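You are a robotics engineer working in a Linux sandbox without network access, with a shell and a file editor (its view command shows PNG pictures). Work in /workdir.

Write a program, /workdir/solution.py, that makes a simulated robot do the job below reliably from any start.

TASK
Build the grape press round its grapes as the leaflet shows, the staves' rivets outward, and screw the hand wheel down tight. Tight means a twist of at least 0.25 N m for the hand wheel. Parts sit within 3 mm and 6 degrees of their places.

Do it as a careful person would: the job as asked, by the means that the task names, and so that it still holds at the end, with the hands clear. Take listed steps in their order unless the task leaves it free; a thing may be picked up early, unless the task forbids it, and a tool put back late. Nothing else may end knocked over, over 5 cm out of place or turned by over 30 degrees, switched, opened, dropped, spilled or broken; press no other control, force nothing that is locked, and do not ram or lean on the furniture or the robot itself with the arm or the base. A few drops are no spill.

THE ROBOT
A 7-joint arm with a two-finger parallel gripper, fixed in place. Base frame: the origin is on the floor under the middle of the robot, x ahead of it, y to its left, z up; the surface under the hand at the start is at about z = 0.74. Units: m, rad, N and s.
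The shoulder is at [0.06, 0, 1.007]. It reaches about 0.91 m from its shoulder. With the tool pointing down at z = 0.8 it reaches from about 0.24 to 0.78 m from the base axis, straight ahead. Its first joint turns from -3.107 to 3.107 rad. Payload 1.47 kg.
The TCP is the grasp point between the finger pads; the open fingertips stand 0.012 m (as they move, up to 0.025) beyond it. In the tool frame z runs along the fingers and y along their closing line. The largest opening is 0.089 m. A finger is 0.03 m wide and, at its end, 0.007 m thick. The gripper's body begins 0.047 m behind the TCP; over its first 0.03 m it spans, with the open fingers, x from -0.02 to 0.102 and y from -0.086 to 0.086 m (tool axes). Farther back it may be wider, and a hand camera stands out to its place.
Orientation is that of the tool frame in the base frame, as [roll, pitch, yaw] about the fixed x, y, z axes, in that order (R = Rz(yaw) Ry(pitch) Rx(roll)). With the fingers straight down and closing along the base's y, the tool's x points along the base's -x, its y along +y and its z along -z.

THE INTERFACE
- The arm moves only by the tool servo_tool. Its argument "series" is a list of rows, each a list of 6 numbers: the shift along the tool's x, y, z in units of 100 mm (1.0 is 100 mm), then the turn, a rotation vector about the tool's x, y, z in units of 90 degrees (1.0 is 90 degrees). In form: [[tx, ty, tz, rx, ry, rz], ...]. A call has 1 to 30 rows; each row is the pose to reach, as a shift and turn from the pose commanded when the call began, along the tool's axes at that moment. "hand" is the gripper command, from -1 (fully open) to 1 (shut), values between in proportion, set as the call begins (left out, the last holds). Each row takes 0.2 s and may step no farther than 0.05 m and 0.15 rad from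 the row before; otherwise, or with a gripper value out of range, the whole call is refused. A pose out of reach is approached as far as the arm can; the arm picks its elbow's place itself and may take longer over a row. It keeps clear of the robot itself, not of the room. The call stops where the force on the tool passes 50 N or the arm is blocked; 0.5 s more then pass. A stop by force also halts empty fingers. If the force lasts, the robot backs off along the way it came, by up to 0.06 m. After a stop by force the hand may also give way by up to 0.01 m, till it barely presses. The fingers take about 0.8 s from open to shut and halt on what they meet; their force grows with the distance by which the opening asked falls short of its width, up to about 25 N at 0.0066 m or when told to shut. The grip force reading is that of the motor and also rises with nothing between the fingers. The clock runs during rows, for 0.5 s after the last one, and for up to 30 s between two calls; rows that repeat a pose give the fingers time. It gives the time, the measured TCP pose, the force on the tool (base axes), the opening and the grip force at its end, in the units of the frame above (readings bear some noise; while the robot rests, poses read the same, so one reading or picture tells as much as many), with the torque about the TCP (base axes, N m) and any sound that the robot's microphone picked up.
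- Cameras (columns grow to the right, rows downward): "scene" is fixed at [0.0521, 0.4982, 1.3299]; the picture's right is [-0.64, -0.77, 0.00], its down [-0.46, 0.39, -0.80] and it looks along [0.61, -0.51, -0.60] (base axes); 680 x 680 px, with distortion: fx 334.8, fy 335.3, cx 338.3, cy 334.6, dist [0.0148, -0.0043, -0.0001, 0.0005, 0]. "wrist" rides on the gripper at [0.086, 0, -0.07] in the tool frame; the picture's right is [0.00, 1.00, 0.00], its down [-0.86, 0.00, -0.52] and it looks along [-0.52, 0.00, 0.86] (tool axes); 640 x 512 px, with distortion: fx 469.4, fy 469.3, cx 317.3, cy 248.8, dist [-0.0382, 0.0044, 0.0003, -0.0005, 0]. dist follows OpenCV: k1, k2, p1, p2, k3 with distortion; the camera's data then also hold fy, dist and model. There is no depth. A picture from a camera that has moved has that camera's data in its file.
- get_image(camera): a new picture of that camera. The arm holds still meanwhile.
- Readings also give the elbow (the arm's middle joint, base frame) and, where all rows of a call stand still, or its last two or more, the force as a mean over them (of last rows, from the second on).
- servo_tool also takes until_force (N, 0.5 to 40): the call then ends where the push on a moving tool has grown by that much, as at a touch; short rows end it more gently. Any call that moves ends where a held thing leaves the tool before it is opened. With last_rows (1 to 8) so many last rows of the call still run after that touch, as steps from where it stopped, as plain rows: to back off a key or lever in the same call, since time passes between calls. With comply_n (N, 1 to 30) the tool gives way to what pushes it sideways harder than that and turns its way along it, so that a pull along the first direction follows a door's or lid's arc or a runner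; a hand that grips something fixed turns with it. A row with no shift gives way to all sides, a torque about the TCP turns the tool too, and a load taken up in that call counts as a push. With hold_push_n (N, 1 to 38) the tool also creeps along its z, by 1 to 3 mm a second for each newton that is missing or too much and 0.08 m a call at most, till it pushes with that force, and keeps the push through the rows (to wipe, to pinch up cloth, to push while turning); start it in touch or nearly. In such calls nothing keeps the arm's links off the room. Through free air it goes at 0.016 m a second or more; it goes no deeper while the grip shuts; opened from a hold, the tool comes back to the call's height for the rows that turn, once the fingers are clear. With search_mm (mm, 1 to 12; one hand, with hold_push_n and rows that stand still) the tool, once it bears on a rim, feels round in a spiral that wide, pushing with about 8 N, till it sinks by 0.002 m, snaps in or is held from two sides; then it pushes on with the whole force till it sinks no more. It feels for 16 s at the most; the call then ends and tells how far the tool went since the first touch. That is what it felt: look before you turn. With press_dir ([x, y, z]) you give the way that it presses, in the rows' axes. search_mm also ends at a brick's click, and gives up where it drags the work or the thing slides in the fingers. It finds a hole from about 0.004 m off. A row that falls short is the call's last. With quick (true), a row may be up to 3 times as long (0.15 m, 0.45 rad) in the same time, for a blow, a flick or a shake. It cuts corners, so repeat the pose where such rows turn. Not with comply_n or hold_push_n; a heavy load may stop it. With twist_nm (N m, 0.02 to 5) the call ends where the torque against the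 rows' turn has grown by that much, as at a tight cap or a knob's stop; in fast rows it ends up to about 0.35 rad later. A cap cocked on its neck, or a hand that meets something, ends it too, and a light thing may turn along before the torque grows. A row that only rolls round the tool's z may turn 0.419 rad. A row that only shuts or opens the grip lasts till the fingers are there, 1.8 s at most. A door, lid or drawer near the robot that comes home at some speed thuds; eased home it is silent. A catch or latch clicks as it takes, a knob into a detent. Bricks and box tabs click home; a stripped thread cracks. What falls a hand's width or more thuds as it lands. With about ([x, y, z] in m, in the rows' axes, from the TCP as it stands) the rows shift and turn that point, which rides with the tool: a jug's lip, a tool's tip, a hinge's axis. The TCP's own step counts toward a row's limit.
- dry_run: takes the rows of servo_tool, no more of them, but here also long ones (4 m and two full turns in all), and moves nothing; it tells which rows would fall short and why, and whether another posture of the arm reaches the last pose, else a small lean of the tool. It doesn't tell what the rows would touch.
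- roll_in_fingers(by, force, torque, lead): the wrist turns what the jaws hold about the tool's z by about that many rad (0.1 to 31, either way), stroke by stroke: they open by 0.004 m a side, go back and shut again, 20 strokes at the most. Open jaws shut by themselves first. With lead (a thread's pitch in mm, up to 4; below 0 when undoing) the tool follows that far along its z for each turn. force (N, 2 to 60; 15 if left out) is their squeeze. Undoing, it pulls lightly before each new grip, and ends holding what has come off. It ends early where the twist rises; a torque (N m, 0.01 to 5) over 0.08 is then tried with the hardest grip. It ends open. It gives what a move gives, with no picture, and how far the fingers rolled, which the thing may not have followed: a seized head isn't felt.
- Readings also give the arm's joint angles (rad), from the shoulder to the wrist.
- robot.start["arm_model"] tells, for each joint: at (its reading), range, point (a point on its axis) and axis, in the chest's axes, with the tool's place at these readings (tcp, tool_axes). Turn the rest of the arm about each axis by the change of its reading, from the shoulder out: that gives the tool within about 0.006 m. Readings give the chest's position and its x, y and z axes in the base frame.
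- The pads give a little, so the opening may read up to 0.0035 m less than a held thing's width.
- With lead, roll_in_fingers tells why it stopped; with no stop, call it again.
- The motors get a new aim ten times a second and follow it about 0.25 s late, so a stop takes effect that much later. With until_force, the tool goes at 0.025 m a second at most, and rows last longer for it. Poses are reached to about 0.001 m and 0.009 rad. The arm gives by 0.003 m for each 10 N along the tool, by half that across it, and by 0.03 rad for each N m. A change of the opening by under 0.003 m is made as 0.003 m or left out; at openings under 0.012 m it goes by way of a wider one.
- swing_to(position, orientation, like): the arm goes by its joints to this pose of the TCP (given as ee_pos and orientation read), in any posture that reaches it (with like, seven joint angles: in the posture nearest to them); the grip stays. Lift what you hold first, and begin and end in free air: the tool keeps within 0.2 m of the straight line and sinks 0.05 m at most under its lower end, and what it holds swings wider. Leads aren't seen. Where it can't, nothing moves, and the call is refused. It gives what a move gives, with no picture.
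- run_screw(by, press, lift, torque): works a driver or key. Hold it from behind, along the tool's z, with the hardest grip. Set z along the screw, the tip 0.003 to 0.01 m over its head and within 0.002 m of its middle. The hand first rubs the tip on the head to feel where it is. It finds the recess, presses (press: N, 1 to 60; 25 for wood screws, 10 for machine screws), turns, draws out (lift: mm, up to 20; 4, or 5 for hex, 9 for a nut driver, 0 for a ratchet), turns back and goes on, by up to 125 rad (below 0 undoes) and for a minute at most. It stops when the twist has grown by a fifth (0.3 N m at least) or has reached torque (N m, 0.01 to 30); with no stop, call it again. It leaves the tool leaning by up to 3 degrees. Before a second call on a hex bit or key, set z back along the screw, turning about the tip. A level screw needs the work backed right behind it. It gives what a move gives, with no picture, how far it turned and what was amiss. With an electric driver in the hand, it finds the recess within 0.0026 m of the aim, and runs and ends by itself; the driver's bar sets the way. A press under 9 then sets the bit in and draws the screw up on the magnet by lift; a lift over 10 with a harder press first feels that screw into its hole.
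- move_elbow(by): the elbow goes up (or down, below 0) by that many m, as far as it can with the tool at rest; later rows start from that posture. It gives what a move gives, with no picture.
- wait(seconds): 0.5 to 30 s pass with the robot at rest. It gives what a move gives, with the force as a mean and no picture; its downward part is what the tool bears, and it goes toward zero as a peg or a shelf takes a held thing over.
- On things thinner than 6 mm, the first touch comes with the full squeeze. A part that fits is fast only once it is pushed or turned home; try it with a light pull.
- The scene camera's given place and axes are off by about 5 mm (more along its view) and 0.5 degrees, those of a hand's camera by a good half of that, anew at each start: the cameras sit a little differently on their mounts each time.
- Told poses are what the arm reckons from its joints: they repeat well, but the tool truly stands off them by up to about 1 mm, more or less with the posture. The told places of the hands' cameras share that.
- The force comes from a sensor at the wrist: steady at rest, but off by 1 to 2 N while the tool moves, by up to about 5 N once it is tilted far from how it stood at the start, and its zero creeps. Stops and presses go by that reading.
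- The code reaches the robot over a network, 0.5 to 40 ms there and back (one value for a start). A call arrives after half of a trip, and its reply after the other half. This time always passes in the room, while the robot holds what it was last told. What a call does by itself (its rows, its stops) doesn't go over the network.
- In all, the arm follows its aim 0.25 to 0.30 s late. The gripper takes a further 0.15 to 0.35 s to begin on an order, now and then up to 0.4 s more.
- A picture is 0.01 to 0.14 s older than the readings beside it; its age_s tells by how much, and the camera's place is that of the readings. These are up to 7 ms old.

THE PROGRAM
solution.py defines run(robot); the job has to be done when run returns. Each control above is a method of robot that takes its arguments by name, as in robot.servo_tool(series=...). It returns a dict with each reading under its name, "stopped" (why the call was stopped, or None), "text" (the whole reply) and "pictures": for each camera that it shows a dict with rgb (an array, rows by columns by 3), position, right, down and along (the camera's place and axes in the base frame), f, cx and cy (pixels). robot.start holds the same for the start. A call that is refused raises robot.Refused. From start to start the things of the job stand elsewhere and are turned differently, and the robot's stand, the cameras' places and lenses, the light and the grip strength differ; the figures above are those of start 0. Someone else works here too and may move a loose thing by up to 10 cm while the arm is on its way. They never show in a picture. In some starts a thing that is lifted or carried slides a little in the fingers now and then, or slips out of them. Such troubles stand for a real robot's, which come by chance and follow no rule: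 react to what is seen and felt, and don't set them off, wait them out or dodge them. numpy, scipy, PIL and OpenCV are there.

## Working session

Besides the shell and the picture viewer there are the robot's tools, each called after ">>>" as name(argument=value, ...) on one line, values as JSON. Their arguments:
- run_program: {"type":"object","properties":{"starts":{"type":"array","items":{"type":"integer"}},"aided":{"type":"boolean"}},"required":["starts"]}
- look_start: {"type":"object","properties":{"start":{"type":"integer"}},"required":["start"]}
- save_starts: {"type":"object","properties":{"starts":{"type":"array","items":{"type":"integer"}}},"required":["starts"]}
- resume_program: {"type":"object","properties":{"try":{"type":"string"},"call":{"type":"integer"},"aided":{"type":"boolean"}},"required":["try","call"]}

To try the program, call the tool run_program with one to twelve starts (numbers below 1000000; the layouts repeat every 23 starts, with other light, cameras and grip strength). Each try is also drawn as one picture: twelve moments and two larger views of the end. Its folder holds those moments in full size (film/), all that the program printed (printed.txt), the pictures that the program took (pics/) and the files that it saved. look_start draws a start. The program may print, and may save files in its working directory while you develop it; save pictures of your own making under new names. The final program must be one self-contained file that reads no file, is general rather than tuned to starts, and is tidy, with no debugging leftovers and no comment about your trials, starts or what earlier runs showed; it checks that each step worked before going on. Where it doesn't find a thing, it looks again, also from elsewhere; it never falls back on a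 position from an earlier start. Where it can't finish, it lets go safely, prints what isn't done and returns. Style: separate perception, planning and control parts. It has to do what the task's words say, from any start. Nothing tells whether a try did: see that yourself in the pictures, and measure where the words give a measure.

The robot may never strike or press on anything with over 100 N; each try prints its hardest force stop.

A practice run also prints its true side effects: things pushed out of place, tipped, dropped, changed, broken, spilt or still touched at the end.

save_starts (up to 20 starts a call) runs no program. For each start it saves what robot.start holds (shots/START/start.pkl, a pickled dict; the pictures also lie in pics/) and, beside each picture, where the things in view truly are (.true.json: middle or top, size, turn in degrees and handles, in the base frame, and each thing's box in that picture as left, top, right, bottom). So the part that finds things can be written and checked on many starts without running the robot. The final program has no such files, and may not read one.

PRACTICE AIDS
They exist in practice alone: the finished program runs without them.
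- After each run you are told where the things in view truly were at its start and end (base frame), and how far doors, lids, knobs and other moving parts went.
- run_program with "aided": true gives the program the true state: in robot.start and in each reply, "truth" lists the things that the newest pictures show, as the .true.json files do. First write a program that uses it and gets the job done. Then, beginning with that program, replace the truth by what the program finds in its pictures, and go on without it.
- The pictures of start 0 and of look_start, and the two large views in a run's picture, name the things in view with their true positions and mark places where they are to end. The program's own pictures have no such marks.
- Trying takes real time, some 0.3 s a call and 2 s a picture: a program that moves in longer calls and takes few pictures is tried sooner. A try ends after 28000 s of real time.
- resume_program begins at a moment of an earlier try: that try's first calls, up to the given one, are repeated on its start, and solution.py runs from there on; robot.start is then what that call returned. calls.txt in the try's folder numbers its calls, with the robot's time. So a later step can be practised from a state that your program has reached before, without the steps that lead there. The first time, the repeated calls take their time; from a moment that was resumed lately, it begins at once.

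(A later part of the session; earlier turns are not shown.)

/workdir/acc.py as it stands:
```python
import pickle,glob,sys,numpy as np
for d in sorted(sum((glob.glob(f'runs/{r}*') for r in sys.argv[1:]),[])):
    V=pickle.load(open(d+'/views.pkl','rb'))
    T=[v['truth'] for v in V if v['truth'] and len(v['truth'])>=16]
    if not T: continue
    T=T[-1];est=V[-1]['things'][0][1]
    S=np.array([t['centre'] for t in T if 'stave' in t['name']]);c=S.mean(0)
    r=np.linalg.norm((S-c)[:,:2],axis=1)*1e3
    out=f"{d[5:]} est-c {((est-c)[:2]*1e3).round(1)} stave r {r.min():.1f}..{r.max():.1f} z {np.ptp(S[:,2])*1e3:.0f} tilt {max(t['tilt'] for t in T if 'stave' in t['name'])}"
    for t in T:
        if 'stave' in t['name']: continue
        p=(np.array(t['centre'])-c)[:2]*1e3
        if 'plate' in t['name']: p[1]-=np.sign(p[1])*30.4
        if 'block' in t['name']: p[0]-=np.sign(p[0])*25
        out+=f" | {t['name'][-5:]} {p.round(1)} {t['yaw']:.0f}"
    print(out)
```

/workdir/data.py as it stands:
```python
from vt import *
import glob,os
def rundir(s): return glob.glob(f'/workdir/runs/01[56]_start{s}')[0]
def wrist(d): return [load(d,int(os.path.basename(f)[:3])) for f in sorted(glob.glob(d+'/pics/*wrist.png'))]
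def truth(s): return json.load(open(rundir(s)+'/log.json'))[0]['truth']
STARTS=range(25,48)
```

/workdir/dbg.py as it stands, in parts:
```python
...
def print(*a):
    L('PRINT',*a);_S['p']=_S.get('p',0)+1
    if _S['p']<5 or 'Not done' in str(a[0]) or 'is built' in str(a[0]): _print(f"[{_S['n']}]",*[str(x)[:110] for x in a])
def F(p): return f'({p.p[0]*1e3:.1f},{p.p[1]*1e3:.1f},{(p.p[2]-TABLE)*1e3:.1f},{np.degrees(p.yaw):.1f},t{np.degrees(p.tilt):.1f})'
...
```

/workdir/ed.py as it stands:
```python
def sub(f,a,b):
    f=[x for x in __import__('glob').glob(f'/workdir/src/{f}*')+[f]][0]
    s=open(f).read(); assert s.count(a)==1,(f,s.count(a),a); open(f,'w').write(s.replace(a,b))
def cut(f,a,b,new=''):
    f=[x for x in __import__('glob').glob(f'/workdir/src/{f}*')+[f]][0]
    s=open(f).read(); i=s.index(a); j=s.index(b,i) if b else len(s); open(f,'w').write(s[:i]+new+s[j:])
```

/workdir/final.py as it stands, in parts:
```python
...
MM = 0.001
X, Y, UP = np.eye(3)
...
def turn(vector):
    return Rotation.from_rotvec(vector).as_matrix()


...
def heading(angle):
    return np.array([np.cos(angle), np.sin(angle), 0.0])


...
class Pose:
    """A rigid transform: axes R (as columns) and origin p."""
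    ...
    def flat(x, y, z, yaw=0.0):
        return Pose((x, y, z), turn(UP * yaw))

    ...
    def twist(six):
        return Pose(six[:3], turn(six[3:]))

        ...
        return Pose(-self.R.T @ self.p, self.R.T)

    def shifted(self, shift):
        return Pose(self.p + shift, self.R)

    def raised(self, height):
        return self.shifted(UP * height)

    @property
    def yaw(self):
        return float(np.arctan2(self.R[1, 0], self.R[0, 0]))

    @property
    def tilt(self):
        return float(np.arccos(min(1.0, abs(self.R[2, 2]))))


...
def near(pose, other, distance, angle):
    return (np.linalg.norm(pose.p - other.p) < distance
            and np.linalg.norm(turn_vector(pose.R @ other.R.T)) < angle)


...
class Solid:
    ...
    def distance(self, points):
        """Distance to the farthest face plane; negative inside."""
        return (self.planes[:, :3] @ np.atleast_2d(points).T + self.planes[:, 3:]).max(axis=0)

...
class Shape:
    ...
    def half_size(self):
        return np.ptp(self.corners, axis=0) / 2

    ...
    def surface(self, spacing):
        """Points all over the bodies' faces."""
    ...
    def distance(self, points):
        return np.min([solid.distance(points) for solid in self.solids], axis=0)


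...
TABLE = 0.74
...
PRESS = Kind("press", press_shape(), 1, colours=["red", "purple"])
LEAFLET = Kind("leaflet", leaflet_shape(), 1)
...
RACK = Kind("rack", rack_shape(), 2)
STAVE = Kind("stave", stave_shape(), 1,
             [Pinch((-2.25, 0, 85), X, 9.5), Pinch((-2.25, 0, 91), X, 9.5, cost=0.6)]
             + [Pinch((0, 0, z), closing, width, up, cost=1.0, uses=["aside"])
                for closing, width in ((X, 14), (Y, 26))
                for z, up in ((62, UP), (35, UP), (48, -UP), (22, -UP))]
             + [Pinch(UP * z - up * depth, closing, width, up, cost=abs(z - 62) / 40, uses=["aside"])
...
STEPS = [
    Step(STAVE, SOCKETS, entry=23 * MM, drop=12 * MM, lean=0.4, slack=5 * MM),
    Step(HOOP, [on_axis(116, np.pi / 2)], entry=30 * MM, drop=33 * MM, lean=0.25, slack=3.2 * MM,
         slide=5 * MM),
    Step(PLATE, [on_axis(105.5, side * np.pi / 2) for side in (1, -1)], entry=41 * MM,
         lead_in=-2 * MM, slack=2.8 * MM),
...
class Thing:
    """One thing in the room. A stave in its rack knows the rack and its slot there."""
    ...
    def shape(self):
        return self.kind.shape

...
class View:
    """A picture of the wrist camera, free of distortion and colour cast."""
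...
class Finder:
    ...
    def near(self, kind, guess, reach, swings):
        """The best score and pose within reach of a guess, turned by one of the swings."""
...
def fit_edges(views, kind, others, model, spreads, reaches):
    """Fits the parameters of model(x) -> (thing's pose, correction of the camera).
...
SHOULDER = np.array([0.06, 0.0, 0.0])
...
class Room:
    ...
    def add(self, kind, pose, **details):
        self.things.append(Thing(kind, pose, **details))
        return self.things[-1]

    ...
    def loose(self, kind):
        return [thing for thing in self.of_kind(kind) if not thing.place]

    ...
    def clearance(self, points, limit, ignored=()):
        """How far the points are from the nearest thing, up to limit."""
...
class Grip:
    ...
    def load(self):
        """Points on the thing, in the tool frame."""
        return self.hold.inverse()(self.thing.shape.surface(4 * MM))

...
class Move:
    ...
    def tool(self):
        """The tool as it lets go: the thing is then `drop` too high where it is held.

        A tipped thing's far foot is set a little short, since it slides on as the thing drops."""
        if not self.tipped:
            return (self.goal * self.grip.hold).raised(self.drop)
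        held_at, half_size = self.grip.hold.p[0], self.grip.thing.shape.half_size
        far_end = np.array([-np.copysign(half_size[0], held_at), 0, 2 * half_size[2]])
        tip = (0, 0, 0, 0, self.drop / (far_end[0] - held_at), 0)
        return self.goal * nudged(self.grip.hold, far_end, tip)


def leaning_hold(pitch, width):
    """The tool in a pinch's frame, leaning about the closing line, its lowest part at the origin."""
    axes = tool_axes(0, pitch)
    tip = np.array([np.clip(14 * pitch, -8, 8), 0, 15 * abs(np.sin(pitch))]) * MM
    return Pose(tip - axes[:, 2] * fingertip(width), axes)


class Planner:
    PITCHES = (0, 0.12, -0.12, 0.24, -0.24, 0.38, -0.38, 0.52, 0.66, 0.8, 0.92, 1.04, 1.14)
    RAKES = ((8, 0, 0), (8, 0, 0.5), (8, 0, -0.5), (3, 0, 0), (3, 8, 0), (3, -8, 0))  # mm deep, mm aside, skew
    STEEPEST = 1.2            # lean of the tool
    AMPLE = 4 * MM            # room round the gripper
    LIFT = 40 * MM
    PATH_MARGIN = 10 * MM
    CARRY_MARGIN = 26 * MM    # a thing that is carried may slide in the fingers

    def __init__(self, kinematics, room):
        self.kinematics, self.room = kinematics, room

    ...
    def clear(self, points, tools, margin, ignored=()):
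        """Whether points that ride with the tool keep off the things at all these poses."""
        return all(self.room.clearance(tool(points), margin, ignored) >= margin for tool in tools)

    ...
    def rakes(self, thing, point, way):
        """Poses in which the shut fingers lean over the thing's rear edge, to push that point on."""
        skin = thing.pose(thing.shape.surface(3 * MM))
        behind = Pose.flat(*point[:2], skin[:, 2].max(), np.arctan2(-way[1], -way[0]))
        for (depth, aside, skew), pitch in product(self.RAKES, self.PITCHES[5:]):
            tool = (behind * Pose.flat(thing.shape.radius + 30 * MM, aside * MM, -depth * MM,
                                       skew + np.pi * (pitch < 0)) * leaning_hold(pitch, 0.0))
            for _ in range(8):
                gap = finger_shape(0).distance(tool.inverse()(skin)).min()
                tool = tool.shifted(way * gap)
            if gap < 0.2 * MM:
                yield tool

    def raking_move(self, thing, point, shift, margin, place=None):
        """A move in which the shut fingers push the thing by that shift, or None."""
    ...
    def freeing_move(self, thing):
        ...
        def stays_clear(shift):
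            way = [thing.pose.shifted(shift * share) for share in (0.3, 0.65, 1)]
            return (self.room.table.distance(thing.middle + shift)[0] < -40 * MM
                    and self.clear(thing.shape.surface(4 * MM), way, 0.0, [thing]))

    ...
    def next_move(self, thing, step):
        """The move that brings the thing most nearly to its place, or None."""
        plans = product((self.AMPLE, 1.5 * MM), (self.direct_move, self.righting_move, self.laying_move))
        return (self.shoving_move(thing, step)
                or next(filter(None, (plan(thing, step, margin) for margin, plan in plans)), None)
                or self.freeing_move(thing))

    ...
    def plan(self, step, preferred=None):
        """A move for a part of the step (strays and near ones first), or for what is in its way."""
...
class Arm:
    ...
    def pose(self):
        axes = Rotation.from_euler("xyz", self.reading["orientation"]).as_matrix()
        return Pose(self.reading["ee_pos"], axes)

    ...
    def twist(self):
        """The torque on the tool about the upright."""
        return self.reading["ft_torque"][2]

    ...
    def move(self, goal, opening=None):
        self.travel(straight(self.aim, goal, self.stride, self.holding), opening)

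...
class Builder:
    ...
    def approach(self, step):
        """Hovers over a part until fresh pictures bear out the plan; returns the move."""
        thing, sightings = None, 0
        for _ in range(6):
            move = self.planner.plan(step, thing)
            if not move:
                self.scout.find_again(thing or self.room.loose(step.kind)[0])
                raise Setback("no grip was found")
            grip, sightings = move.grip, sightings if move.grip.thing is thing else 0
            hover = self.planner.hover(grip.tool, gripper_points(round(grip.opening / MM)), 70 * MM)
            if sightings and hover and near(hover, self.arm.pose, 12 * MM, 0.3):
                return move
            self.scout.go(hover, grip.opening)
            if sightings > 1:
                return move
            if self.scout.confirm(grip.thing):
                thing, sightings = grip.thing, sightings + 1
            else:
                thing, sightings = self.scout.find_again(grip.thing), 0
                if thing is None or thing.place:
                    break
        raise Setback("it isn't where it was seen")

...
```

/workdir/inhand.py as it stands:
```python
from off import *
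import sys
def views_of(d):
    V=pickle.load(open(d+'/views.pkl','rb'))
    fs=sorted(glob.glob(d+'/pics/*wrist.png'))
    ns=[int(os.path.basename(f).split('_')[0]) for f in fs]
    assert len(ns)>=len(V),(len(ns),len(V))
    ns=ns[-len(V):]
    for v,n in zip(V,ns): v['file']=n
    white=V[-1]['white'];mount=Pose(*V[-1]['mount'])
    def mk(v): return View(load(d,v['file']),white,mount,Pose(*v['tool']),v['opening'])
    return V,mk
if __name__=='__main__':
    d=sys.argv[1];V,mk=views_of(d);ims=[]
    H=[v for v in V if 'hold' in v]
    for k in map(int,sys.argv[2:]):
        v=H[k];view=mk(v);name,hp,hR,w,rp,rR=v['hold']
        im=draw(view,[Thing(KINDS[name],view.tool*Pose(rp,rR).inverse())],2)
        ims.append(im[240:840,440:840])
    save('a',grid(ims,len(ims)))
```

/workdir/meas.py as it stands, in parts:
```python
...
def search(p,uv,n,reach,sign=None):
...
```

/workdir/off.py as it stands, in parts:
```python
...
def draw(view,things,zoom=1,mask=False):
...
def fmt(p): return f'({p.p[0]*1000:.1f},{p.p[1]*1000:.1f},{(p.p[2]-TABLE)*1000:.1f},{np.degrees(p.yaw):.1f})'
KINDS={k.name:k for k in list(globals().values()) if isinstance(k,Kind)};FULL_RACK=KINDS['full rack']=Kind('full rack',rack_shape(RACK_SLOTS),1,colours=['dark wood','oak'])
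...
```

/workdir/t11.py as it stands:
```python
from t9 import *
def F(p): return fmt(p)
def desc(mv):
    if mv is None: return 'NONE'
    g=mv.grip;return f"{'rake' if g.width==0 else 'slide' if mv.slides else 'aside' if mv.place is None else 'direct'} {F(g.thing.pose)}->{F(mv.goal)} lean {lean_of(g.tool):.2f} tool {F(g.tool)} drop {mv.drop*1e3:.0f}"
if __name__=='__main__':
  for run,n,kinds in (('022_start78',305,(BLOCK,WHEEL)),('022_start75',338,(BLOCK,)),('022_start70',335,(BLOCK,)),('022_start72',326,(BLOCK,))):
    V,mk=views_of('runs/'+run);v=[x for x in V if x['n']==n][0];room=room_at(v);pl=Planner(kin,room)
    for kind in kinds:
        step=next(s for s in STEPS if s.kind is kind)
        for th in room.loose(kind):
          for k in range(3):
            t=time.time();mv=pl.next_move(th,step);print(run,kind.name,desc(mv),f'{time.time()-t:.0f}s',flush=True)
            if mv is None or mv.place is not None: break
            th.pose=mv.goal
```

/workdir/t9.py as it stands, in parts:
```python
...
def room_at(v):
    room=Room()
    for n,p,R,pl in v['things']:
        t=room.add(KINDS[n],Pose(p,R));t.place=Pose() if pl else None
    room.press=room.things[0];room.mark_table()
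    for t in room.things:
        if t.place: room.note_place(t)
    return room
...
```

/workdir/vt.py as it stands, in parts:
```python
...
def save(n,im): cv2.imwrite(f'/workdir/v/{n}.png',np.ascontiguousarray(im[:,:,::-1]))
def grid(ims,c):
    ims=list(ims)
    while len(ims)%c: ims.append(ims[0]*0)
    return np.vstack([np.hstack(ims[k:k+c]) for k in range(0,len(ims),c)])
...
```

View /workdir/v/a.png

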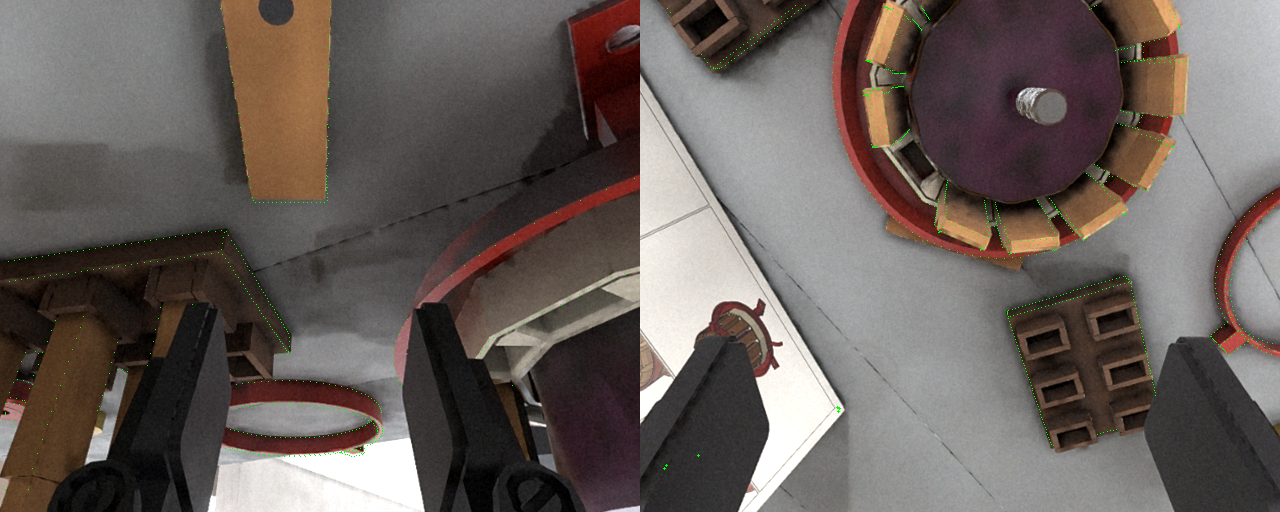

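```bash
cd /workdir && python3 - <<'E'
from ed import *
sub('e_','0, 2 * half_size[2]])','0, 1.5 * half_size[2]])')
cut('e_','    RAKES = (','    STEEPEST','')
cut('e_','''        for (depth, aside, skew), pitch in product''','''            for _ in range(8):''','''        styles = product((8, 2.2), (0, 8, -8), np.arange(-5, 7) * np.pi / 6, (0.38, -0.38, 0.52, -0.52, 0.8, 1.04))
        for depth, aside, skew, pitch in sorted(styles, key=lambda style: (
                abs(style[2]) + abs(style[3] - 0.1) + abs(style[1]) / 20 - style[0] / 6)):
            if depth < 4 and abs(skew) > 0.1:
                continue
            tool = (behind * Pose.flat(thing.shape.radius + 40 * MM, aside * MM, -depth * MM,
                                       skew + np.pi * (pitch < 0)) * leaning_hold(pitch, 0.0))
''')
sub('e_','''                    and self.clear(thing.shape.surface(4 * MM), way, 0.0, [thing]))''','''                    and self.clear(thing.shape.core, way, -2 * MM, [thing]))''')
sub('h_','''            move = self.planner.plan(step, thing)
            if not move:''','''            move = self.planner.plan(step, thing) or (sightings and move.followed())
            if not move:''')
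sub('e_','''    @property
    def tool(self):
        """The tool as it lets go''','''    def followed(self):
        """The same move if its thing is seen only a little off from where it was planned, or None."""
        tool = self.grip.thing.pose * self.grip.hold
        if self.slides or not near(tool, self.grip.tool, 4 * MM, 0.05):
            return None
        return replace(self, grip=replace(self.grip, tool=tool))

    @property
    def tool(self):
        """The tool as it lets go''')
E
grep -n "\.play" src/*.py; cat > t12.py <<'E'
from t11 import *
V,mk=views_of('runs/023_start82');v=[x for x in V if x['n']>510][0];room=room_at(v);pl=Planner(kin,room)
v=[x for x in V if x['n']>531 and any(n=='stave' and not p for n,_,_,p in x['things'])]
V2=[x for x in V if sum(n=='stave' for n,_,_,p in x['things'])==12 and x['n']>500]
print(len(V2))
if not room.loose(STAVE):
    a=np.radians(124);z=heading(a)*-1;R=np.column_stack([UP,np.cross(z,UP),z]);room.add(STAVE,Pose((.606,.161,TABLE+.007),R))
th=room.loose(STAVE)[0];print(th.middle)
for k in range(4):
    t=time.time();mv=pl.next_move(th,STEPS[0]);print(desc(mv),f'{time.time()-t:.0f}s',flush=True)
    if mv is None or mv.place is not None: break
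    th.pose=mv.goal
E
OMP_NUM_THREADS=1 timeout 570 python3 t12.py
```

```text
src/c_perception.py:378:        return max(np.arange(-grip.play, grip.play, 0.025), key=lambda swing: outline.score(
0
[0.6368 0.1154 0.747 ]
NONE 1s
```

```bash
cd /workdir && cat >> t12.py <<'E'
th=room.loose(STAVE)[0]
print([(t.kind.name,F(t.pose)) for t in room.things if t.kind in (PRESS,LEAFLET,RACK)])
square = th.pose.R[:, np.argmin(np.abs(th.pose.R[2]))]
for k in range(4):
  for L in (70,35):
    shift=turn(UP*k*np.pi/2)@square*L*MM;spot=th.middle+shift
    w=lambda spot:(room.clearance(spot + np.outer([0, 0.05, 0.1], UP), 0.12, [th]), abs(np.linalg.norm((spot - SHOULDER)[:2]) - 0.5))
    t=time.time()
    print(shift.round(3),np.round(w(spot),3),np.round(w(th.middle),3),room.table.distance(spot).round(3),[round(room.clearance(th.pose.shifted(shift*s)(th.shape.core),0.01,[th]),4) for s in (.3,.65,1)],desc(pl.raking_move(th,th.middle,shift,2*MM)),round(time.time()-t))
E
OMP_NUM_THREADS=1 timeout 570 python3 t12.py
```

```text
0
[0.6368 0.1154 0.747 ]
NONE 1s
[('press', '(553.7,51.0,0.0,0.1)'), ('leaflet', '(778.5,-9.1,-0.0,-14.3)'), ('rack', '(650.1,-147.2,0.0,-94.1)'), ('rack', '(619.7,283.3,0.0,72.7)')]
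[-0.058 -0.039  0.   ] [-0.002  0.024] [0.006 0.088] [-0.216] [np.float64(-0.0024), np.float64(0.0063), np.float64(0.0072)] NONE 0
[-0.029 -0.02   0.   ] [-0.002  0.056] [0.006 0.088] [-0.247] [np.float64(0.0018), np.float64(-0.0024), np.float64(0.0006)] NONE 0
[ 0.039 -0.058  0.   ] [0.004 0.119] [0.006 0.088] [-0.279] [np.float64(0.0003), np.float64(-0.0024), np.float64(-0.0016)] NONE 0
[ 0.02  -0.029  0.   ] [0.006 0.103] [0.006 0.088] [-0.268] [np.float64(0.0005), np.float64(0.0012), np.float64(-0.0015)] NONE 0
[0.058 0.039 0.   ] [0.059 0.153] [0.006 0.088] [-0.19] [0.01, np.float64(0.0092), 0.01] NONE 0
[0.029 0.02  0.   ] [0.032 0.121] [0.006 0.088] [-0.223] [0.01, 0.01, 0.01] NONE 0
[-0.039  0.058  0.   ] [0.022 0.065] [0.006 0.088] [-0.235] [np.float64(0.0075), 0.01, np.float64(-0.0013)] NONE 0
[-0.02   0.029  0.   ] [0.006 0.076] [0.006 0.088] [-0.246] [np.float64(0.0075), np.float64(0.0075), np.float64(0.0082)] NONE 0
```

```bash
cd /workdir && grep -h "calibrate" runs/02[23]_*/log.txt | cut -c1-150; python3 acc.py 023 | cut -c1-150; grep -E "lower left|hold_seen" runs/023_start82/log.txt | head -14 | cut -c1-130; grep -n "^def calibrate" -B62 -A28 src/c_perception.py | cut -d- -f2-
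```

```text
[37 t76] calibrate (550.1,0.1,0.0,0.1,t0.0) [3.2 0.2 0.9] [-3.  -0.8  2.3] 0.95 0.5s
[37 t74] calibrate (549.6,50.0,-0.0,-0.0,t0.0) [0.7 1.4 0.7] [5.5 5.3 2.4] 0.94 0.4s
[37 t76] calibrate (600.5,-1.0,0.0,-0.1,t0.0) [ 3.2  2.3 -8. ] [5.2 0.8 5.1] 0.95 0.5s
[37 t76] calibrate (500.6,-49.7,0.0,0.0,t0.0) [1.  0.9 2.5] [-4.9 -1.9 -2.1] 0.94 0.4s
[37 t74] calibrate (599.9,49.7,0.0,-120.0,t0.0) [ 3.8  1.8 -4.8] [ 5.   1.8 -2.2] 0.95 0.5s
[37 t72] calibrate (451.3,149.9,0.0,120.0,t0.0) [0.1 1.4 5.8] [ 0.4 -2.2 -3.6] 0.95 0.5s
[37 t77] calibrate (549.7,0.3,-0.0,0.0,t0.0) [ 2.1 -2.5 -2.3] [-11.2   7.4  -4. ] 0.94 0.4s
[37 t76] calibrate (600.6,0.8,0.0,120.0,t0.0) [-1.  -1.3 -4. ] [-5.6  0.7 -2.1] 0.95 0.5s
[37 t77] calibrate (599.9,-0.2,0.0,-120.0,t0.0) [ 0.3 -0.8 -3.9] [-0.1  5.4  3.4] 0.95 0.6s
[37 t77] calibrate (600.7,0.2,0.0,120.1,t0.0) [3.  0.8 3.6] [-0.4  2.7 -0.1] 0.95 0.5s
[37 t77] calibrate (600.4,100.1,0.0,120.1,t0.0) [ 1.7  0.8 -4.1] [-0.9 -1.4 -0.4] 0.95 0.6s
[37 t77] calibrate (550.6,0.1,0.0,0.1,t0.0) [-3.3 -1.8  1.7] [ 3.2 -0.4  0.6] 0.91 0.5s
[37 t76] calibrate (553.7,51.0,0.0,0.1,t0.0) [ 0.8 -2.3 11.1] [-7.6 -1.3 -1.6] 0.90 0.5s
[37 t77] calibrate (550.1,50.7,0.0,0.0,t0.0) [ 3.  -1.2 -0.6] [ 1.3 -1.3  1.9] 0.95 0.6s
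[37 t76] calibrate (499.2,0.5,0.0,120.1,t0.0) [ 0.  -0.7  1. ] [-1.7  1.3  1. ] 0.93 0.5s
[37 t77] calibrate (598.7,-49.5,0.0,-119.9,t0.0) [1.  2.4 2.2] [ 6.3 -0.3  1.2] 0.94 0.5s
023_start101 est-c [-0.1 -0.5] stave r 68.9..70.0 z 0 tilt 1 |  hoop [0.1 0.7] 91 | plate [0.1 0.1] -90 | block [ 0.1 -0.3] -89 | plate [0.1 0.3] 88
023_start124 est-c [0.7 0. ] stave r 68.8..70.2 z 0 tilt 1 |  hoop [1.  1.8] 90 | plate [1.  0.2] -90 | block [1.  1.8] -91 | plate [0.  0.4] 90
023_start80 est-c [ 0.4 -0.2] stave r 69.0..69.8 z 0 tilt 0 |  hoop [1.  0.8] 89 | plate [1.  0.4] 90 | block [ 0.  -0.3] -90 | plate [ 0.  -0.9] -89
023_start81 est-c [0.5 0.1] stave r 68.8..69.6 z 0 tilt 1 |  hoop [1.8 0.9] 86 | plate [-0.2  0.3] -88 | block [-0.2  0.9] -90 | plate [-1.2 -0.5] 91
023_start82 est-c [ 2.4 -4.7] stave r 63.3..103.8 z 84 tilt 90 |  hoop [-132.3  256.3] -170 | plate [-141.3  -32.3] 148 | block [  93.8 -391.7] 43 | p
023_start83 est-c [0.1 0.6] stave r 68.1..70.0 z 0 tilt 2 |  hoop [ 0.  -1.1] 90 | plate [1.  0.5] 90 | block [0.  0.9] 90 | plate [1.  0.3] -90
023_start84 est-c [-0.7  0.6] stave r 68.9..71.1 z 0 tilt 2 |  hoop [ 0.1 -1.9] 92 | plate [0.1 0.5] -90 | block [0.1 0.1] -90 | plate [0.1 0.7] 90
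023_start85 est-c [-1.2  0.5] stave r 66.8..70.3 z 0 tilt 3 |  hoop [ 6.1 22. ] 89 | plate [-161.9  -66.6] 133 | block [ 133.1 -174. ] -100 | plate [-
[51 t114] hold_seen stave origin d[-0.6, 0.4, -0.1]r[-0.1, -0.2, 0.1] at pads d[-0.2, 0.2, -0.1]r[-0.1, -0.2, 0.1] 0.7s
[53 t120] lower left -0.7 0.0s
[66 t138] hold_seen stave origin d[-0.4, 0.6, -0.2]r[-0.2, -0.1, 0.1] at pads d[-0.2, 0.4, -0.2]r[-0.2, -0.1, 0.1] 0.3s
[68 t143] lower left 17.9 0.0s
[144 t282] hold_seen stave origin d[0.8, 0.5, 0.2]r[0.1, 0.0, -0.5] at pads d[0.8, -0.1, 0.2]r[0.1, 0.0, -0.5] 0.3s
[146 t285] lower left 2.4 0.0s
[204 t388] hold_seen stave origin d[-0.8, -0.2, -0.1]r[0.2, -0.3, -0.1] at pads d[-0.2, 0.1, -0.1]r[0.2, -0.3, -0.1] 0.3s
[206 t395] lower left 18.4 0.0s
[213 t404] hold_seen stave origin d[-1.9, 0.4, 5.5]r[-0.2, -1.0, 0.0] at pads d[-0.2, 0.1, 5.5]r[-0.2, -1.0, 0.0] 0.3s
[215 t411] lower left 18.1 0.0s
[222 t419] hold_seen stave origin d[-0.8, 0.3, 4.8]r[-0.1, -0.2, 0.0] at pads d[-0.4, 0.1, 4.9]r[-0.1, -0.2, 0.0] 0.3s
[224 t426] lower left 19.4 0.0s
[239 t449] hold_seen stave origin d[-1.3, 0.2, 0.1]r[0.1, -0.7, 0.5] at pads d[-0.1, 0.3, 0.1]r[0.1, -0.7, 0.5] 0.3s
[241 t457] lower left -0.9 0.0s
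            lit = within(view.tones[2], (-1.15, 9), 0.4)
            votes = view.unexplained(colour, known) - (1 - view.share(colour)) * lit
            votes *= view.uncovered([]) * (view.depths(known) > distance)
            self.votes.append(votes * (distance / view.lens[0, 0]) ** 2 / len(views))

    def score(self, pose):
        total = 0.0
        for view, votes in zip(self.views, self.votes):
            mask = np.zeros(votes.shape, np.uint8)
            for solid in self.shape.solids:
                fill_hull(mask, view.project(pose(solid.corners)), 1)
            total += cv2.mean(votes, mask)[0] * cv2.countNonZero(mask)
        return total

    def best(self, finds, favour=0.0):
        """Of some poses and their edges' fits, the best by both measures; the first is favoured."""
        scores = np.array([self.score(pose) for pose, _ in finds])
        area, ample = max(scores.max(), (10 * MM) ** 2), (22 * MM) ** 2
        merits = (np.array([fit for _, fit in finds]) + 2 * scores / area) * min(area / ample, 1)
        merits[0] += favour
        return finds[merits.argmax()]


def hold_seen(view, grip, others):
    """The tool in the frame of the thing that it holds.

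    The thing may have slid down between the pads or swung about their closing line, and a
    stave may face the other way."""
    kind, expected = grip.thing.kind, grip.hold.inverse()
    pads, down = UP * (fingertip(grip.width) - 10 * MM), -UP @ view.tool.R
    outline = Silhouette([view], others, kind, view.tool(pads))

    def slid(slide, swing):
        return nudged(expected, pads, np.r_[down * slide, 0, swing, 0])

    def best_swing(slide):
        return max(np.arange(-grip.play, grip.play, 0.025), key=lambda swing: outline.score(
            view.tool * slid(slide, swing)) - abs(swing) * (5 * MM) ** 2)

    def fitted(start, slack=1):
        spreads = np.array([0.6 * MM, 0.4 * MM, 0.5 * MM * slack, 0.01, 0.012 * slack, 0.012])
        x, fit = fit_edges([view], kind, [], lambda x: (view.tool * nudged(start, pads, x), Pose()),
                           spreads, (10, 6, 4, 3, 2))
        return view.tool * nudged(start, pads, x), fit

    finds = [fitted(expected)] + [fitted(slid(slide, swing), 3) for slide in np.arange(-6, 20, 2) * MM
                                  for swing in (0, best_swing(slide))]
    if kind is STAVE:
        finds.append(fitted(nudged(expected, pads, np.r_[0, 0, 0, expected.R[:, 2] * np.pi])))
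    return outline.best(finds, favour=0.15)[0].inverse() * view.tool


def colour_seen(views, thing, others):
    """How much of the thing shows its colour, in the view that shows least of it."""
    points, shares = thing.pose(thing.shape.core), [1.0]
    for view in views:
        shown = points[view.shows(points, others)]
        if len(shown) > len(points) / 10:
            shares.append(view.sample(view.share(thing.kind.colours[0]), shown).mean())
    return float(min(shares))


404:def calibrate(views, press, others):
    """The press's pose and the camera's true seat, from views all round the press."""
    def model(x):
        return press.pose * Pose.flat(x[0], x[1], 0, x[2]), Pose.twist(x[3:])

    spreads = np.array([10 * MM, 10 * MM, 0.1] + [3 * MM] * 3 + [0.01] * 3)
    x, fit = fit_edges(views, press.kind, others, model, spreads, (14, 10, 7, 5, 3, 2, 2))
    return *model(x), fit


# ======================================================================================
# Perception: small marks that tell which way round a thing stands
# ======================================================================================

def spout_and_feet_seen(views, pose):
    """How red it is where a press at this pose has its spout and its feet."""
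    foot = level(rectangle(104, 114, -8, 8), 5)
    marks = [foot @ turn(UP * k * 2 * np.pi / 3) for k in range(3)]
    marks.append(np.array([(-120, 0, 30), (-124, 0, 30), (-128, 0, 30)]))
    cover, total = [Thing(PRESS, pose.raised(-6 * MM))], 0.0
    for mark in marks:
        points = pose(mark * MM)
        reds = np.concatenate([view.sample(view.share("red"), points)[view.shows(points, cover)]
                               for view in views])
        total += reds.sum() / (len(reds) + 1)
    return total


def rivets_seen(views, staves, others):
```

```bash
cd /workdir && sed -n '/^class EdgeSet/,/^def refine/p;/^def edge_offsets/,/^def refine/p' src/c_perception.py | head -5; grep -n "^def \|^class " src/c_perception.py; sed -n '/^# Perception: fitting\|^def find_edges\|^def edge_/,/^def seat_pose/p' src/c_perception.py | head -120
```

```text
21:def within(values, limits, softness):
26:def table_colour(pictures):
33:def fill_hull(image, pixels, value):
38:class View:
131:class Finder:
204:def distinct(kind, finds):
219:class Matches:
227:def match_edges(view, camera, shape, pose, index, reach):
272:def fit_edges(views, kind, others, model, spreads, reaches):
310:def refine(views, thing, others, spread=(5 * MM, 5 * MM, 0, 0, 0, 0.1), reaches=(8, 5, 3, 2)):
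319:def seat_pose(views, thing, others):
334:class Silhouette:
365:def hold_seen(view, grip, others):
394:def colour_seen(views, thing, others):
404:def calibrate(views, press, others):
418:def spout_and_feet_seen(views, pose):
432:def rivets_seen(views, staves, others):
450:class Carving:
# Perception: fitting a thing's edges
# ======================================================================================

@dataclass
class Matches:
    """Where a picture shows some of a shape's edge points."""
    pixels: np.ndarray
    normals: np.ndarray
    weights: np.ndarray
    due: np.ndarray           # which of the edges ought to show


def match_edges(view, camera, shape, pose, index, reach):
    """Looks across each edge, up to reach pixels either way, for a step that fits it."""
    points, along, face_a, face_b = (shape.edges[index] @ pose.R.T).transpose(1, 0, 2)
    points = points + pose.p
    sight = unit(camera.p - points)
    facing_a, facing_b = np.sum(face_a * sight, axis=1), np.sum(face_b * sight, axis=1)
    crease = np.minimum(facing_a, facing_b) > 0
    a_first = np.where(crease, face_a[:, 2] > face_b[:, 2], facing_a > facing_b)[:, None]
    outward = np.where(a_first, 1, -1) * (face_b - face_a)
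    pixels = view.project(points, camera)
    tangents = unit(view.project(points + along * 1e-4, camera) - pixels)
    normals = tangents[:, ::-1] * (1, -1)
    beyond = np.where(a_first, face_a, face_b)
    outward = outward - beyond * np.sum(outward * beyond, axis=1, keepdims=True)
    normals *= np.sign(np.sum(normals * (view.project(points + outward * 1e-4, camera) - pixels),
                              axis=1, keepdims=True))
    offsets = np.arange(-reach - 2.5, reach + 2.6, 0.5)
    lines = pixels[:, None] + offsets[:, None] * normals[:, None]

    def profile(image):
        return np.mean([cv2.remap(image, np.float32(lines + side * tangents[:, None]), None,
                                  cv2.INTER_LINEAR) for side in (-1.5, 0, 1.5)], axis=0)

    share = np.zeros(lines.shape[:2])
    for colour in set(shape.edge_colours[index]):
        chosen = shape.edge_colours[index] == colour
        share[chosen] = profile(view.share(colour))[chosen]
    contrast = profile(view.contrast)
    change = contrast[:, 5:-3] - contrast[:, 3:-5]
    strength = np.linalg.norm(change, axis=2)
    inner, outer = share[:, :-10], share[:, 10:]
    sharp = (np.abs(face_a[:, 2] - face_b[:, 2]) > 0.5)[:, None]
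    fitting = np.where(crease[:, None], sharp * (change[:, 1:-1, 0] < 0) * (0.5 + outer / 2),
                       1 - 0.85 * outer) * inner
    before, at, after = strength[:, :-2], strength[:, 1:-1], strength[:, 2:]
    offsets = offsets[5:-5]
    merit = fitting * np.sqrt(at) * (at >= after) * (at > before)
    best = np.arange(len(index)), np.argmax(merit * np.exp(-(offsets / reach) ** 2 / 2), axis=1)
    bend = np.minimum(before[best] - 2 * at[best] + after[best], -1e-6)
    found = offsets[best[1]] + np.clip((before[best] - after[best]) / bend / 4, -0.5, 0.5)
    seen = np.maximum(facing_a, facing_b) > 0.05
    weights = np.clip(merit[best] / 0.3 - 0.15, 0, 1) * seen
    return Matches(pixels + normals * found[:, None], normals, weights, seen & (~crease | sharp[:, 0]))


def fit_edges(views, kind, others, model, spreads, reaches):
    """Fits the parameters of model(x) -> (thing's pose, correction of the camera).

    They start at 0 with the given spreads. Returns them and the share of edges that fit."""
    shape, x = kind.shape, np.zeros(len(spreads))
    first = Thing(kind, model(x)[0])
    indices = [np.flatnonzero(view.shows(first.pose(shape.edges[:, 0]), others + [first]))
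               for view in views]
    shown = [(view, index) for view, index in zip(views, indices) if len(index)]
    if not shown:
        return x, 0.0

    def misses(x):
        pose, correction = model(x)
        return np.concatenate([
            np.sum((view.project(pose(shape.edges[index, 0]), view.camera * correction)
                    - match.pixels) * match.normals, axis=1)
            for (view, index), match in zip(shown, matches)])

    for reach in reaches:
        pose, correction = model(x)
        matches = [match_edges(view, view.camera * correction, shape, pose, index, reach)
                   for view, index in shown]
        weights = np.concatenate([match.weights for match in matches])
        miss = misses(x)
        slopes = np.column_stack([(misses(x + step) - miss) / 0.01
                                  for step in np.diag(spreads) * 0.01])
        start, scaled = x / spreads, x / spreads
        for _ in range(6):
            rest = miss + slopes @ (scaled - start)
            trust = 0.25 * weights / (1 + (rest / max(0.7, reach / 4)) ** 2)
            scaled = scaled - np.linalg.solve(slopes.T * trust @ slopes + np.eye(len(x)),
                                              slopes.T @ (trust * rest) + scaled)
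        x = scaled * spreads
    right = (weights > 0) & (np.abs(misses(x)) < 1.2)
    return x, float(right.sum() / (sum(match.due.sum() for match in matches) + 5))


def refine(views, thing, others, spread=(5 * MM, 5 * MM, 0, 0, 0, 0.1), reaches=(8, 5, 3, 2)):
    """The thing's pose by its edges, and how well they fit."""
    def model(x):
        return nudged(thing.pose, thing.middle, x), Pose()

    x, fit = fit_edges(views, thing.kind, others, model, np.array(spread) + 1e-9, reaches)
    return model(x)[0], fit


def seat_pose(views, thing, others):
```

```bash
cd /workdir && cat > t13.py <<'E'
from inhand import *
for run in sys.argv[1:]:
    d='runs/'+run;V,mk=views_of(d)
    vs=[View(load(d,v['file']),V[-1]['white'],Pose(),Pose(*v['tool']),v['opening']) for v in V[:15]]
    th=[Thing(KINDS[n],Pose(p,R)) for n,p,R,_ in V[14]['things']];press,others=th[0],th[1:]
    out=f'{run} from {fmt(press.pose)}'
    def model(x): return press.pose * Pose.flat(x[0], x[1], 0, x[2]), Pose.twist(x[3:])
    spreads = np.array([10 * MM, 10 * MM, 0.1] + [3 * MM] * 3 + [0.01] * 3)
    def go(views,reaches):
        x,fit=fit_edges(views,PRESS,others,model,spreads,reaches);return f'\n   {fmt(model(x)[0])} {(x[3:]*1e3).round(1)} {fit:.3f}'
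    out+=go(vs,(14,10,7,5,3,2,2))+go(vs,(14,14,10,10,7,7,5,5,3,3,2,2,2,2))
    press.pose=Pose.flat(*(np.round(press.pose.p[:2]/.05)*.05),TABLE,press.pose.yaw)
    out+=go(vs,(14,10,7,5,3,2,2))+go(vs[9:],(14,10,7,5,3,2,2))+go(vs[:9],(14,10,7,5,3,2,2))
    print(out)
    if run==sys.argv[1]:
        m=Pose(*V[-1]['mount']);p=[Thing(PRESS,Pose(*V[20]['things'][0][1:3]))]
        save('a',grid([draw(mk(V[k]),p,2)[150:900,250:1050] for k in (9,10)],2))
E
OMP_NUM_THREADS=1 python3 t13.py 023_start82 022_start70 022_start75
```

```text
023_start82 from (554.3,52.7,0.0,0.0)
   (553.7,51.0,0.0,0.1) [ 0.8 -2.3 11.1 -7.6 -1.3 -1.6] 0.899
   (553.7,51.0,0.0,0.1) [ 0.8 -2.3 11.1 -7.6 -1.3 -1.6] 0.899
   (553.7,51.0,0.0,0.1) [ 0.9 -2.3 11.1 -7.6 -1.4 -1.6] 0.900
   (553.6,50.8,0.0,1.0) [ -1.8   1.4  10.5   2.9   6.1 -17.1] 0.903
   (553.0,53.0,0.0,0.3) [-1.4  0.9 11.1 -2.2 -1.3 -4.5] 0.934
022_start70 from (599.1,0.7,0.0,0.0)
   (600.5,-1.0,0.0,-0.1) [ 3.2  2.3 -8.   5.2  0.8  5.1] 0.947
   (600.5,-1.0,0.0,-0.1) [ 3.2  2.3 -8.   5.2  0.8  5.1] 0.947
   (600.5,-1.0,0.0,-0.1) [ 3.2  2.3 -8.   5.2  0.8  5.1] 0.947
   (600.5,-1.0,0.0,0.2) [ 1.7  2.2 -8.   5.   4.9  0.6] 0.964
   (599.4,-0.9,0.0,-0.0) [ 2.6  1.1 -7.2  0.8  1.7  4.7] 0.926
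022_start75 from (452.1,149.6,0.0,120.0)
   (451.3,149.9,0.0,120.0) [ 0.1  1.4  5.8  0.4 -2.2 -3.6] 0.946
   (451.3,149.9,0.0,120.0) [ 0.1  1.4  5.8  0.4 -2.2 -3.7] 0.946
   (451.3,149.9,0.0,120.0) [ 0.1  1.4  5.8  0.4 -2.1 -3.6] 0.946
   (451.3,149.9,0.0,119.9) [ 0.2  2.2  5.8  2.6 -2.6 -0.9] 0.958
   (450.8,148.7,0.0,119.9) [ 2.3  2.9  6.   1.7 -3.9 -1. ] 0.928
```

View /workdir/v/a.png

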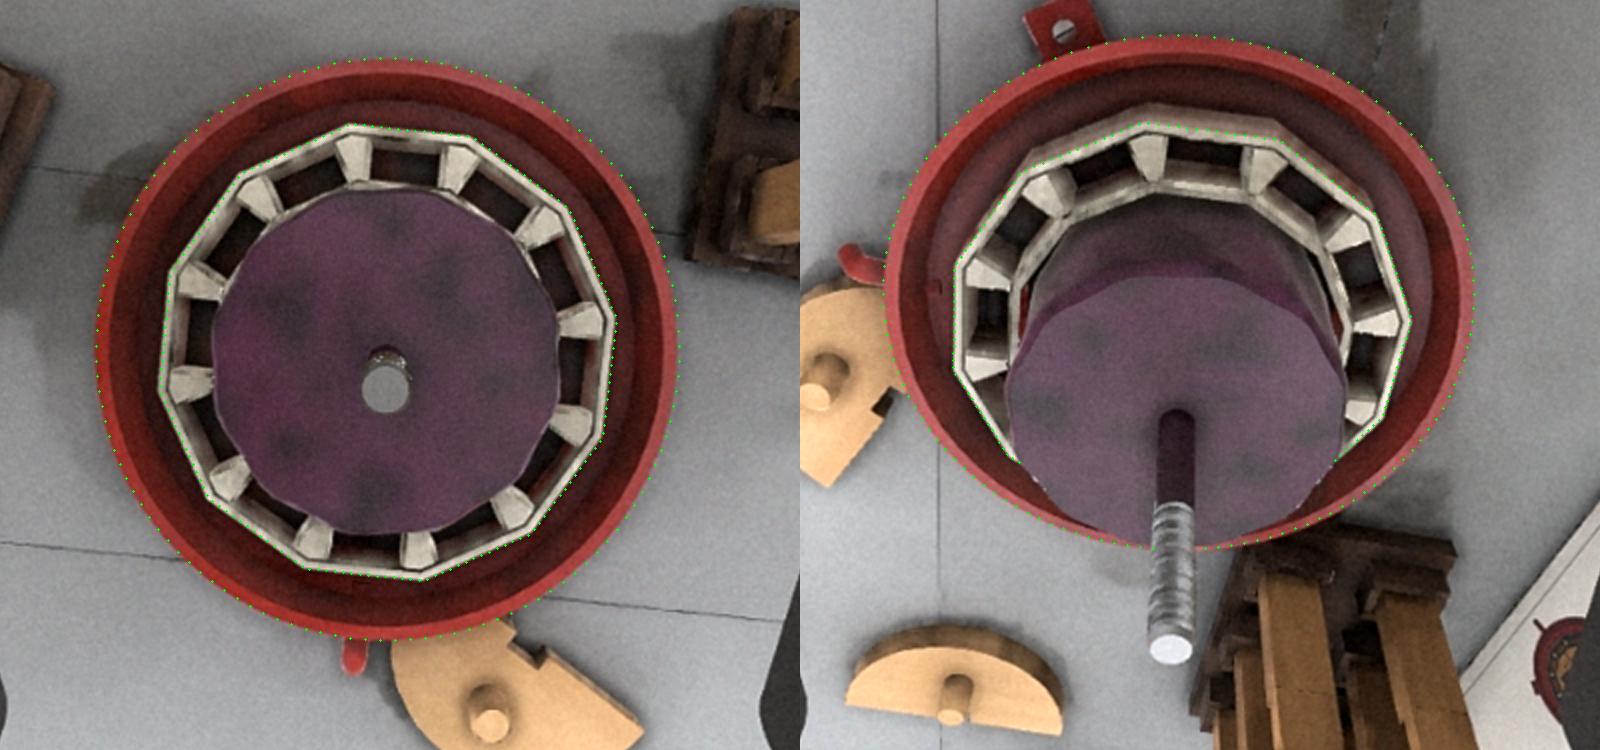

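```bash
cd /workdir && python3 - <<'E'
import re,glob,numpy as np,pickle
for d in ['runs/023_start82']+sorted(glob.glob('runs/023_start8[0345]')):
    L=open(d+'/log.txt').read().split('\n');c=None;out=''
    for i,l in enumerate(L):
        if 'calibrate' in l: c=np.array([float(x) for x in re.findall(r'-?\d+\.\d+',l)[:2]])
        if 'lower left' in l and 'hold_seen stave' in ' '.join(L[i-4:i]):
            p=np.array([float(x) for x in re.search(r'\((.*?),(.*?),',L[i-1]).groups()]);f=re.search(r'F (\[.*?\])',L[i-1]).group(1);f0=re.search(r'F (\[.*?\])',L[i-2]).group(1)
            if np.linalg.norm(p-c)<80: out+=f" {np.degrees(np.arctan2(*(p-c)[::-1])):.0f}:{l.split()[4]}"+(str((np.array(eval(f))-eval(f0)).round(0)[:2]).replace('.','') if float(l.split()[4])>5 else '')
    print(d[5:],out)
E
python3 - <<'E'
import pickle,numpy as np
V=pickle.load(open('/workdir/runs/023_start82/views.pkl','rb'))
v=V[16];T=v['truth']
import sys;sys.path.insert(0,'/workdir')
from off import *
for n,p,R,_ in v['things']:
    if n in('hoop','half plate','dark block') or (n=='stave' and R[1,0]>0):
        m=Pose(p,R)(KINDS[n].shape.middle);t=min(T,key=lambda t:np.linalg.norm(m-t['centre']));print(n,((m-t['centre'])*1e3).round(1)[:2],end='; ')
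E
head -c 600 runs/023_start82/calls.txt; grep -h chest -A0 runs/023_start82/printed.txt | head
```

```text
023_start82  90:-0.7 -90:17.9[-0 -0] -119:18.4[-1 -0] -120:18.1[-1 -0] -118:19.4[-1  0] 121:-0.9 60:2.5 -60:18.1[-0 -0] -30:0.9 150:-0.9 -149:17.4[0 0] -149:-0.5 29:18.4[ 0 -0] -180:0.3
023_start80  -90:0.1 120:18.8[-1 -0] -60:0.2 90:18.9[-1 -0] -120:0.3 150:1.5 -29:0.6 -151:-0.1 61:-0.0 31:0.1 1:1.7 -180:1.4
023_start83  -90:18.9[ 0 -0] -120:1.1 -60:0.2 90:18.6[-0 -0] 120:23.1[ 0 -0] 121:18.0[-0  0] -30:-0.4 59:0.4 -149:0.1 151:-0.2 -1:-0.0 30:0.1 -180:18.8[-0 -0]
023_start84  -90:17.8[-1  0] -120:0.1 -61:17.9[-1 -1] -150:0.4 -31:-0.0 180:-0.1 90:-2.0 120:18.9[-1 -1] 61:-1.5 151:0.6 30:0.1 0:0.1
023_start85  -90:0.1 90:0.0 120:-0.9 60:-0.3 -120:18.7[-1  0] -60:0.5 -150:-1.9 31:-0.1 150:-0.1 1:-1.5 -30:0.3 180:0.4
stave [3.5 1.5]; stave [3.6 1.2]; stave [2.6 1.9]; stave [3.2 1. ]; stave [3.3 1.7]; stave [3.3 1.3]; hoop [2.8 1.1]; half plate [4.1 0.5]; half plate [ 3.8 -0.3]; dark block [4.9 0.8]; dark block [-122.8   26.1]; 1 3.4 s swing_to
2 4.3 s servo_tool
3 4.3 s get_image
4 6.2 s servo_tool
5 6.2 s get_image
6 8.2 s servo_tool
7 8.2 s get_image
8 10.1 s servo_tool
9 10.1 s get_image
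10 12.1 s servo_tool
11 12.1 s get_image
12 14.0 s servo_tool
13 14.0 s get_image
14 15.7 s servo_tool
15 15.8 s get_image
16 17.7 s servo_tool
17 17.7 s get_image
18 19.6 s servo_tool
19 19.6 s get_image
20 52.8 s servo_tool
21 54.1 s servo_tool
22 54.1 s get_image
23 58.2 s servo_tool
24 59.1 s servo_tool
25 59.1 s get_image
26 60.1 s servo_tool
27 62.4 s servo_tool
28 62.4 s get_image
29 67.4 s servo_tool
30 68.3 s servo_tool
```

>>> save_starts(starts=[82])

```text
shots/82: start.pkl, pics/000_scene.true.json, pics/000_wrist.true.json
```

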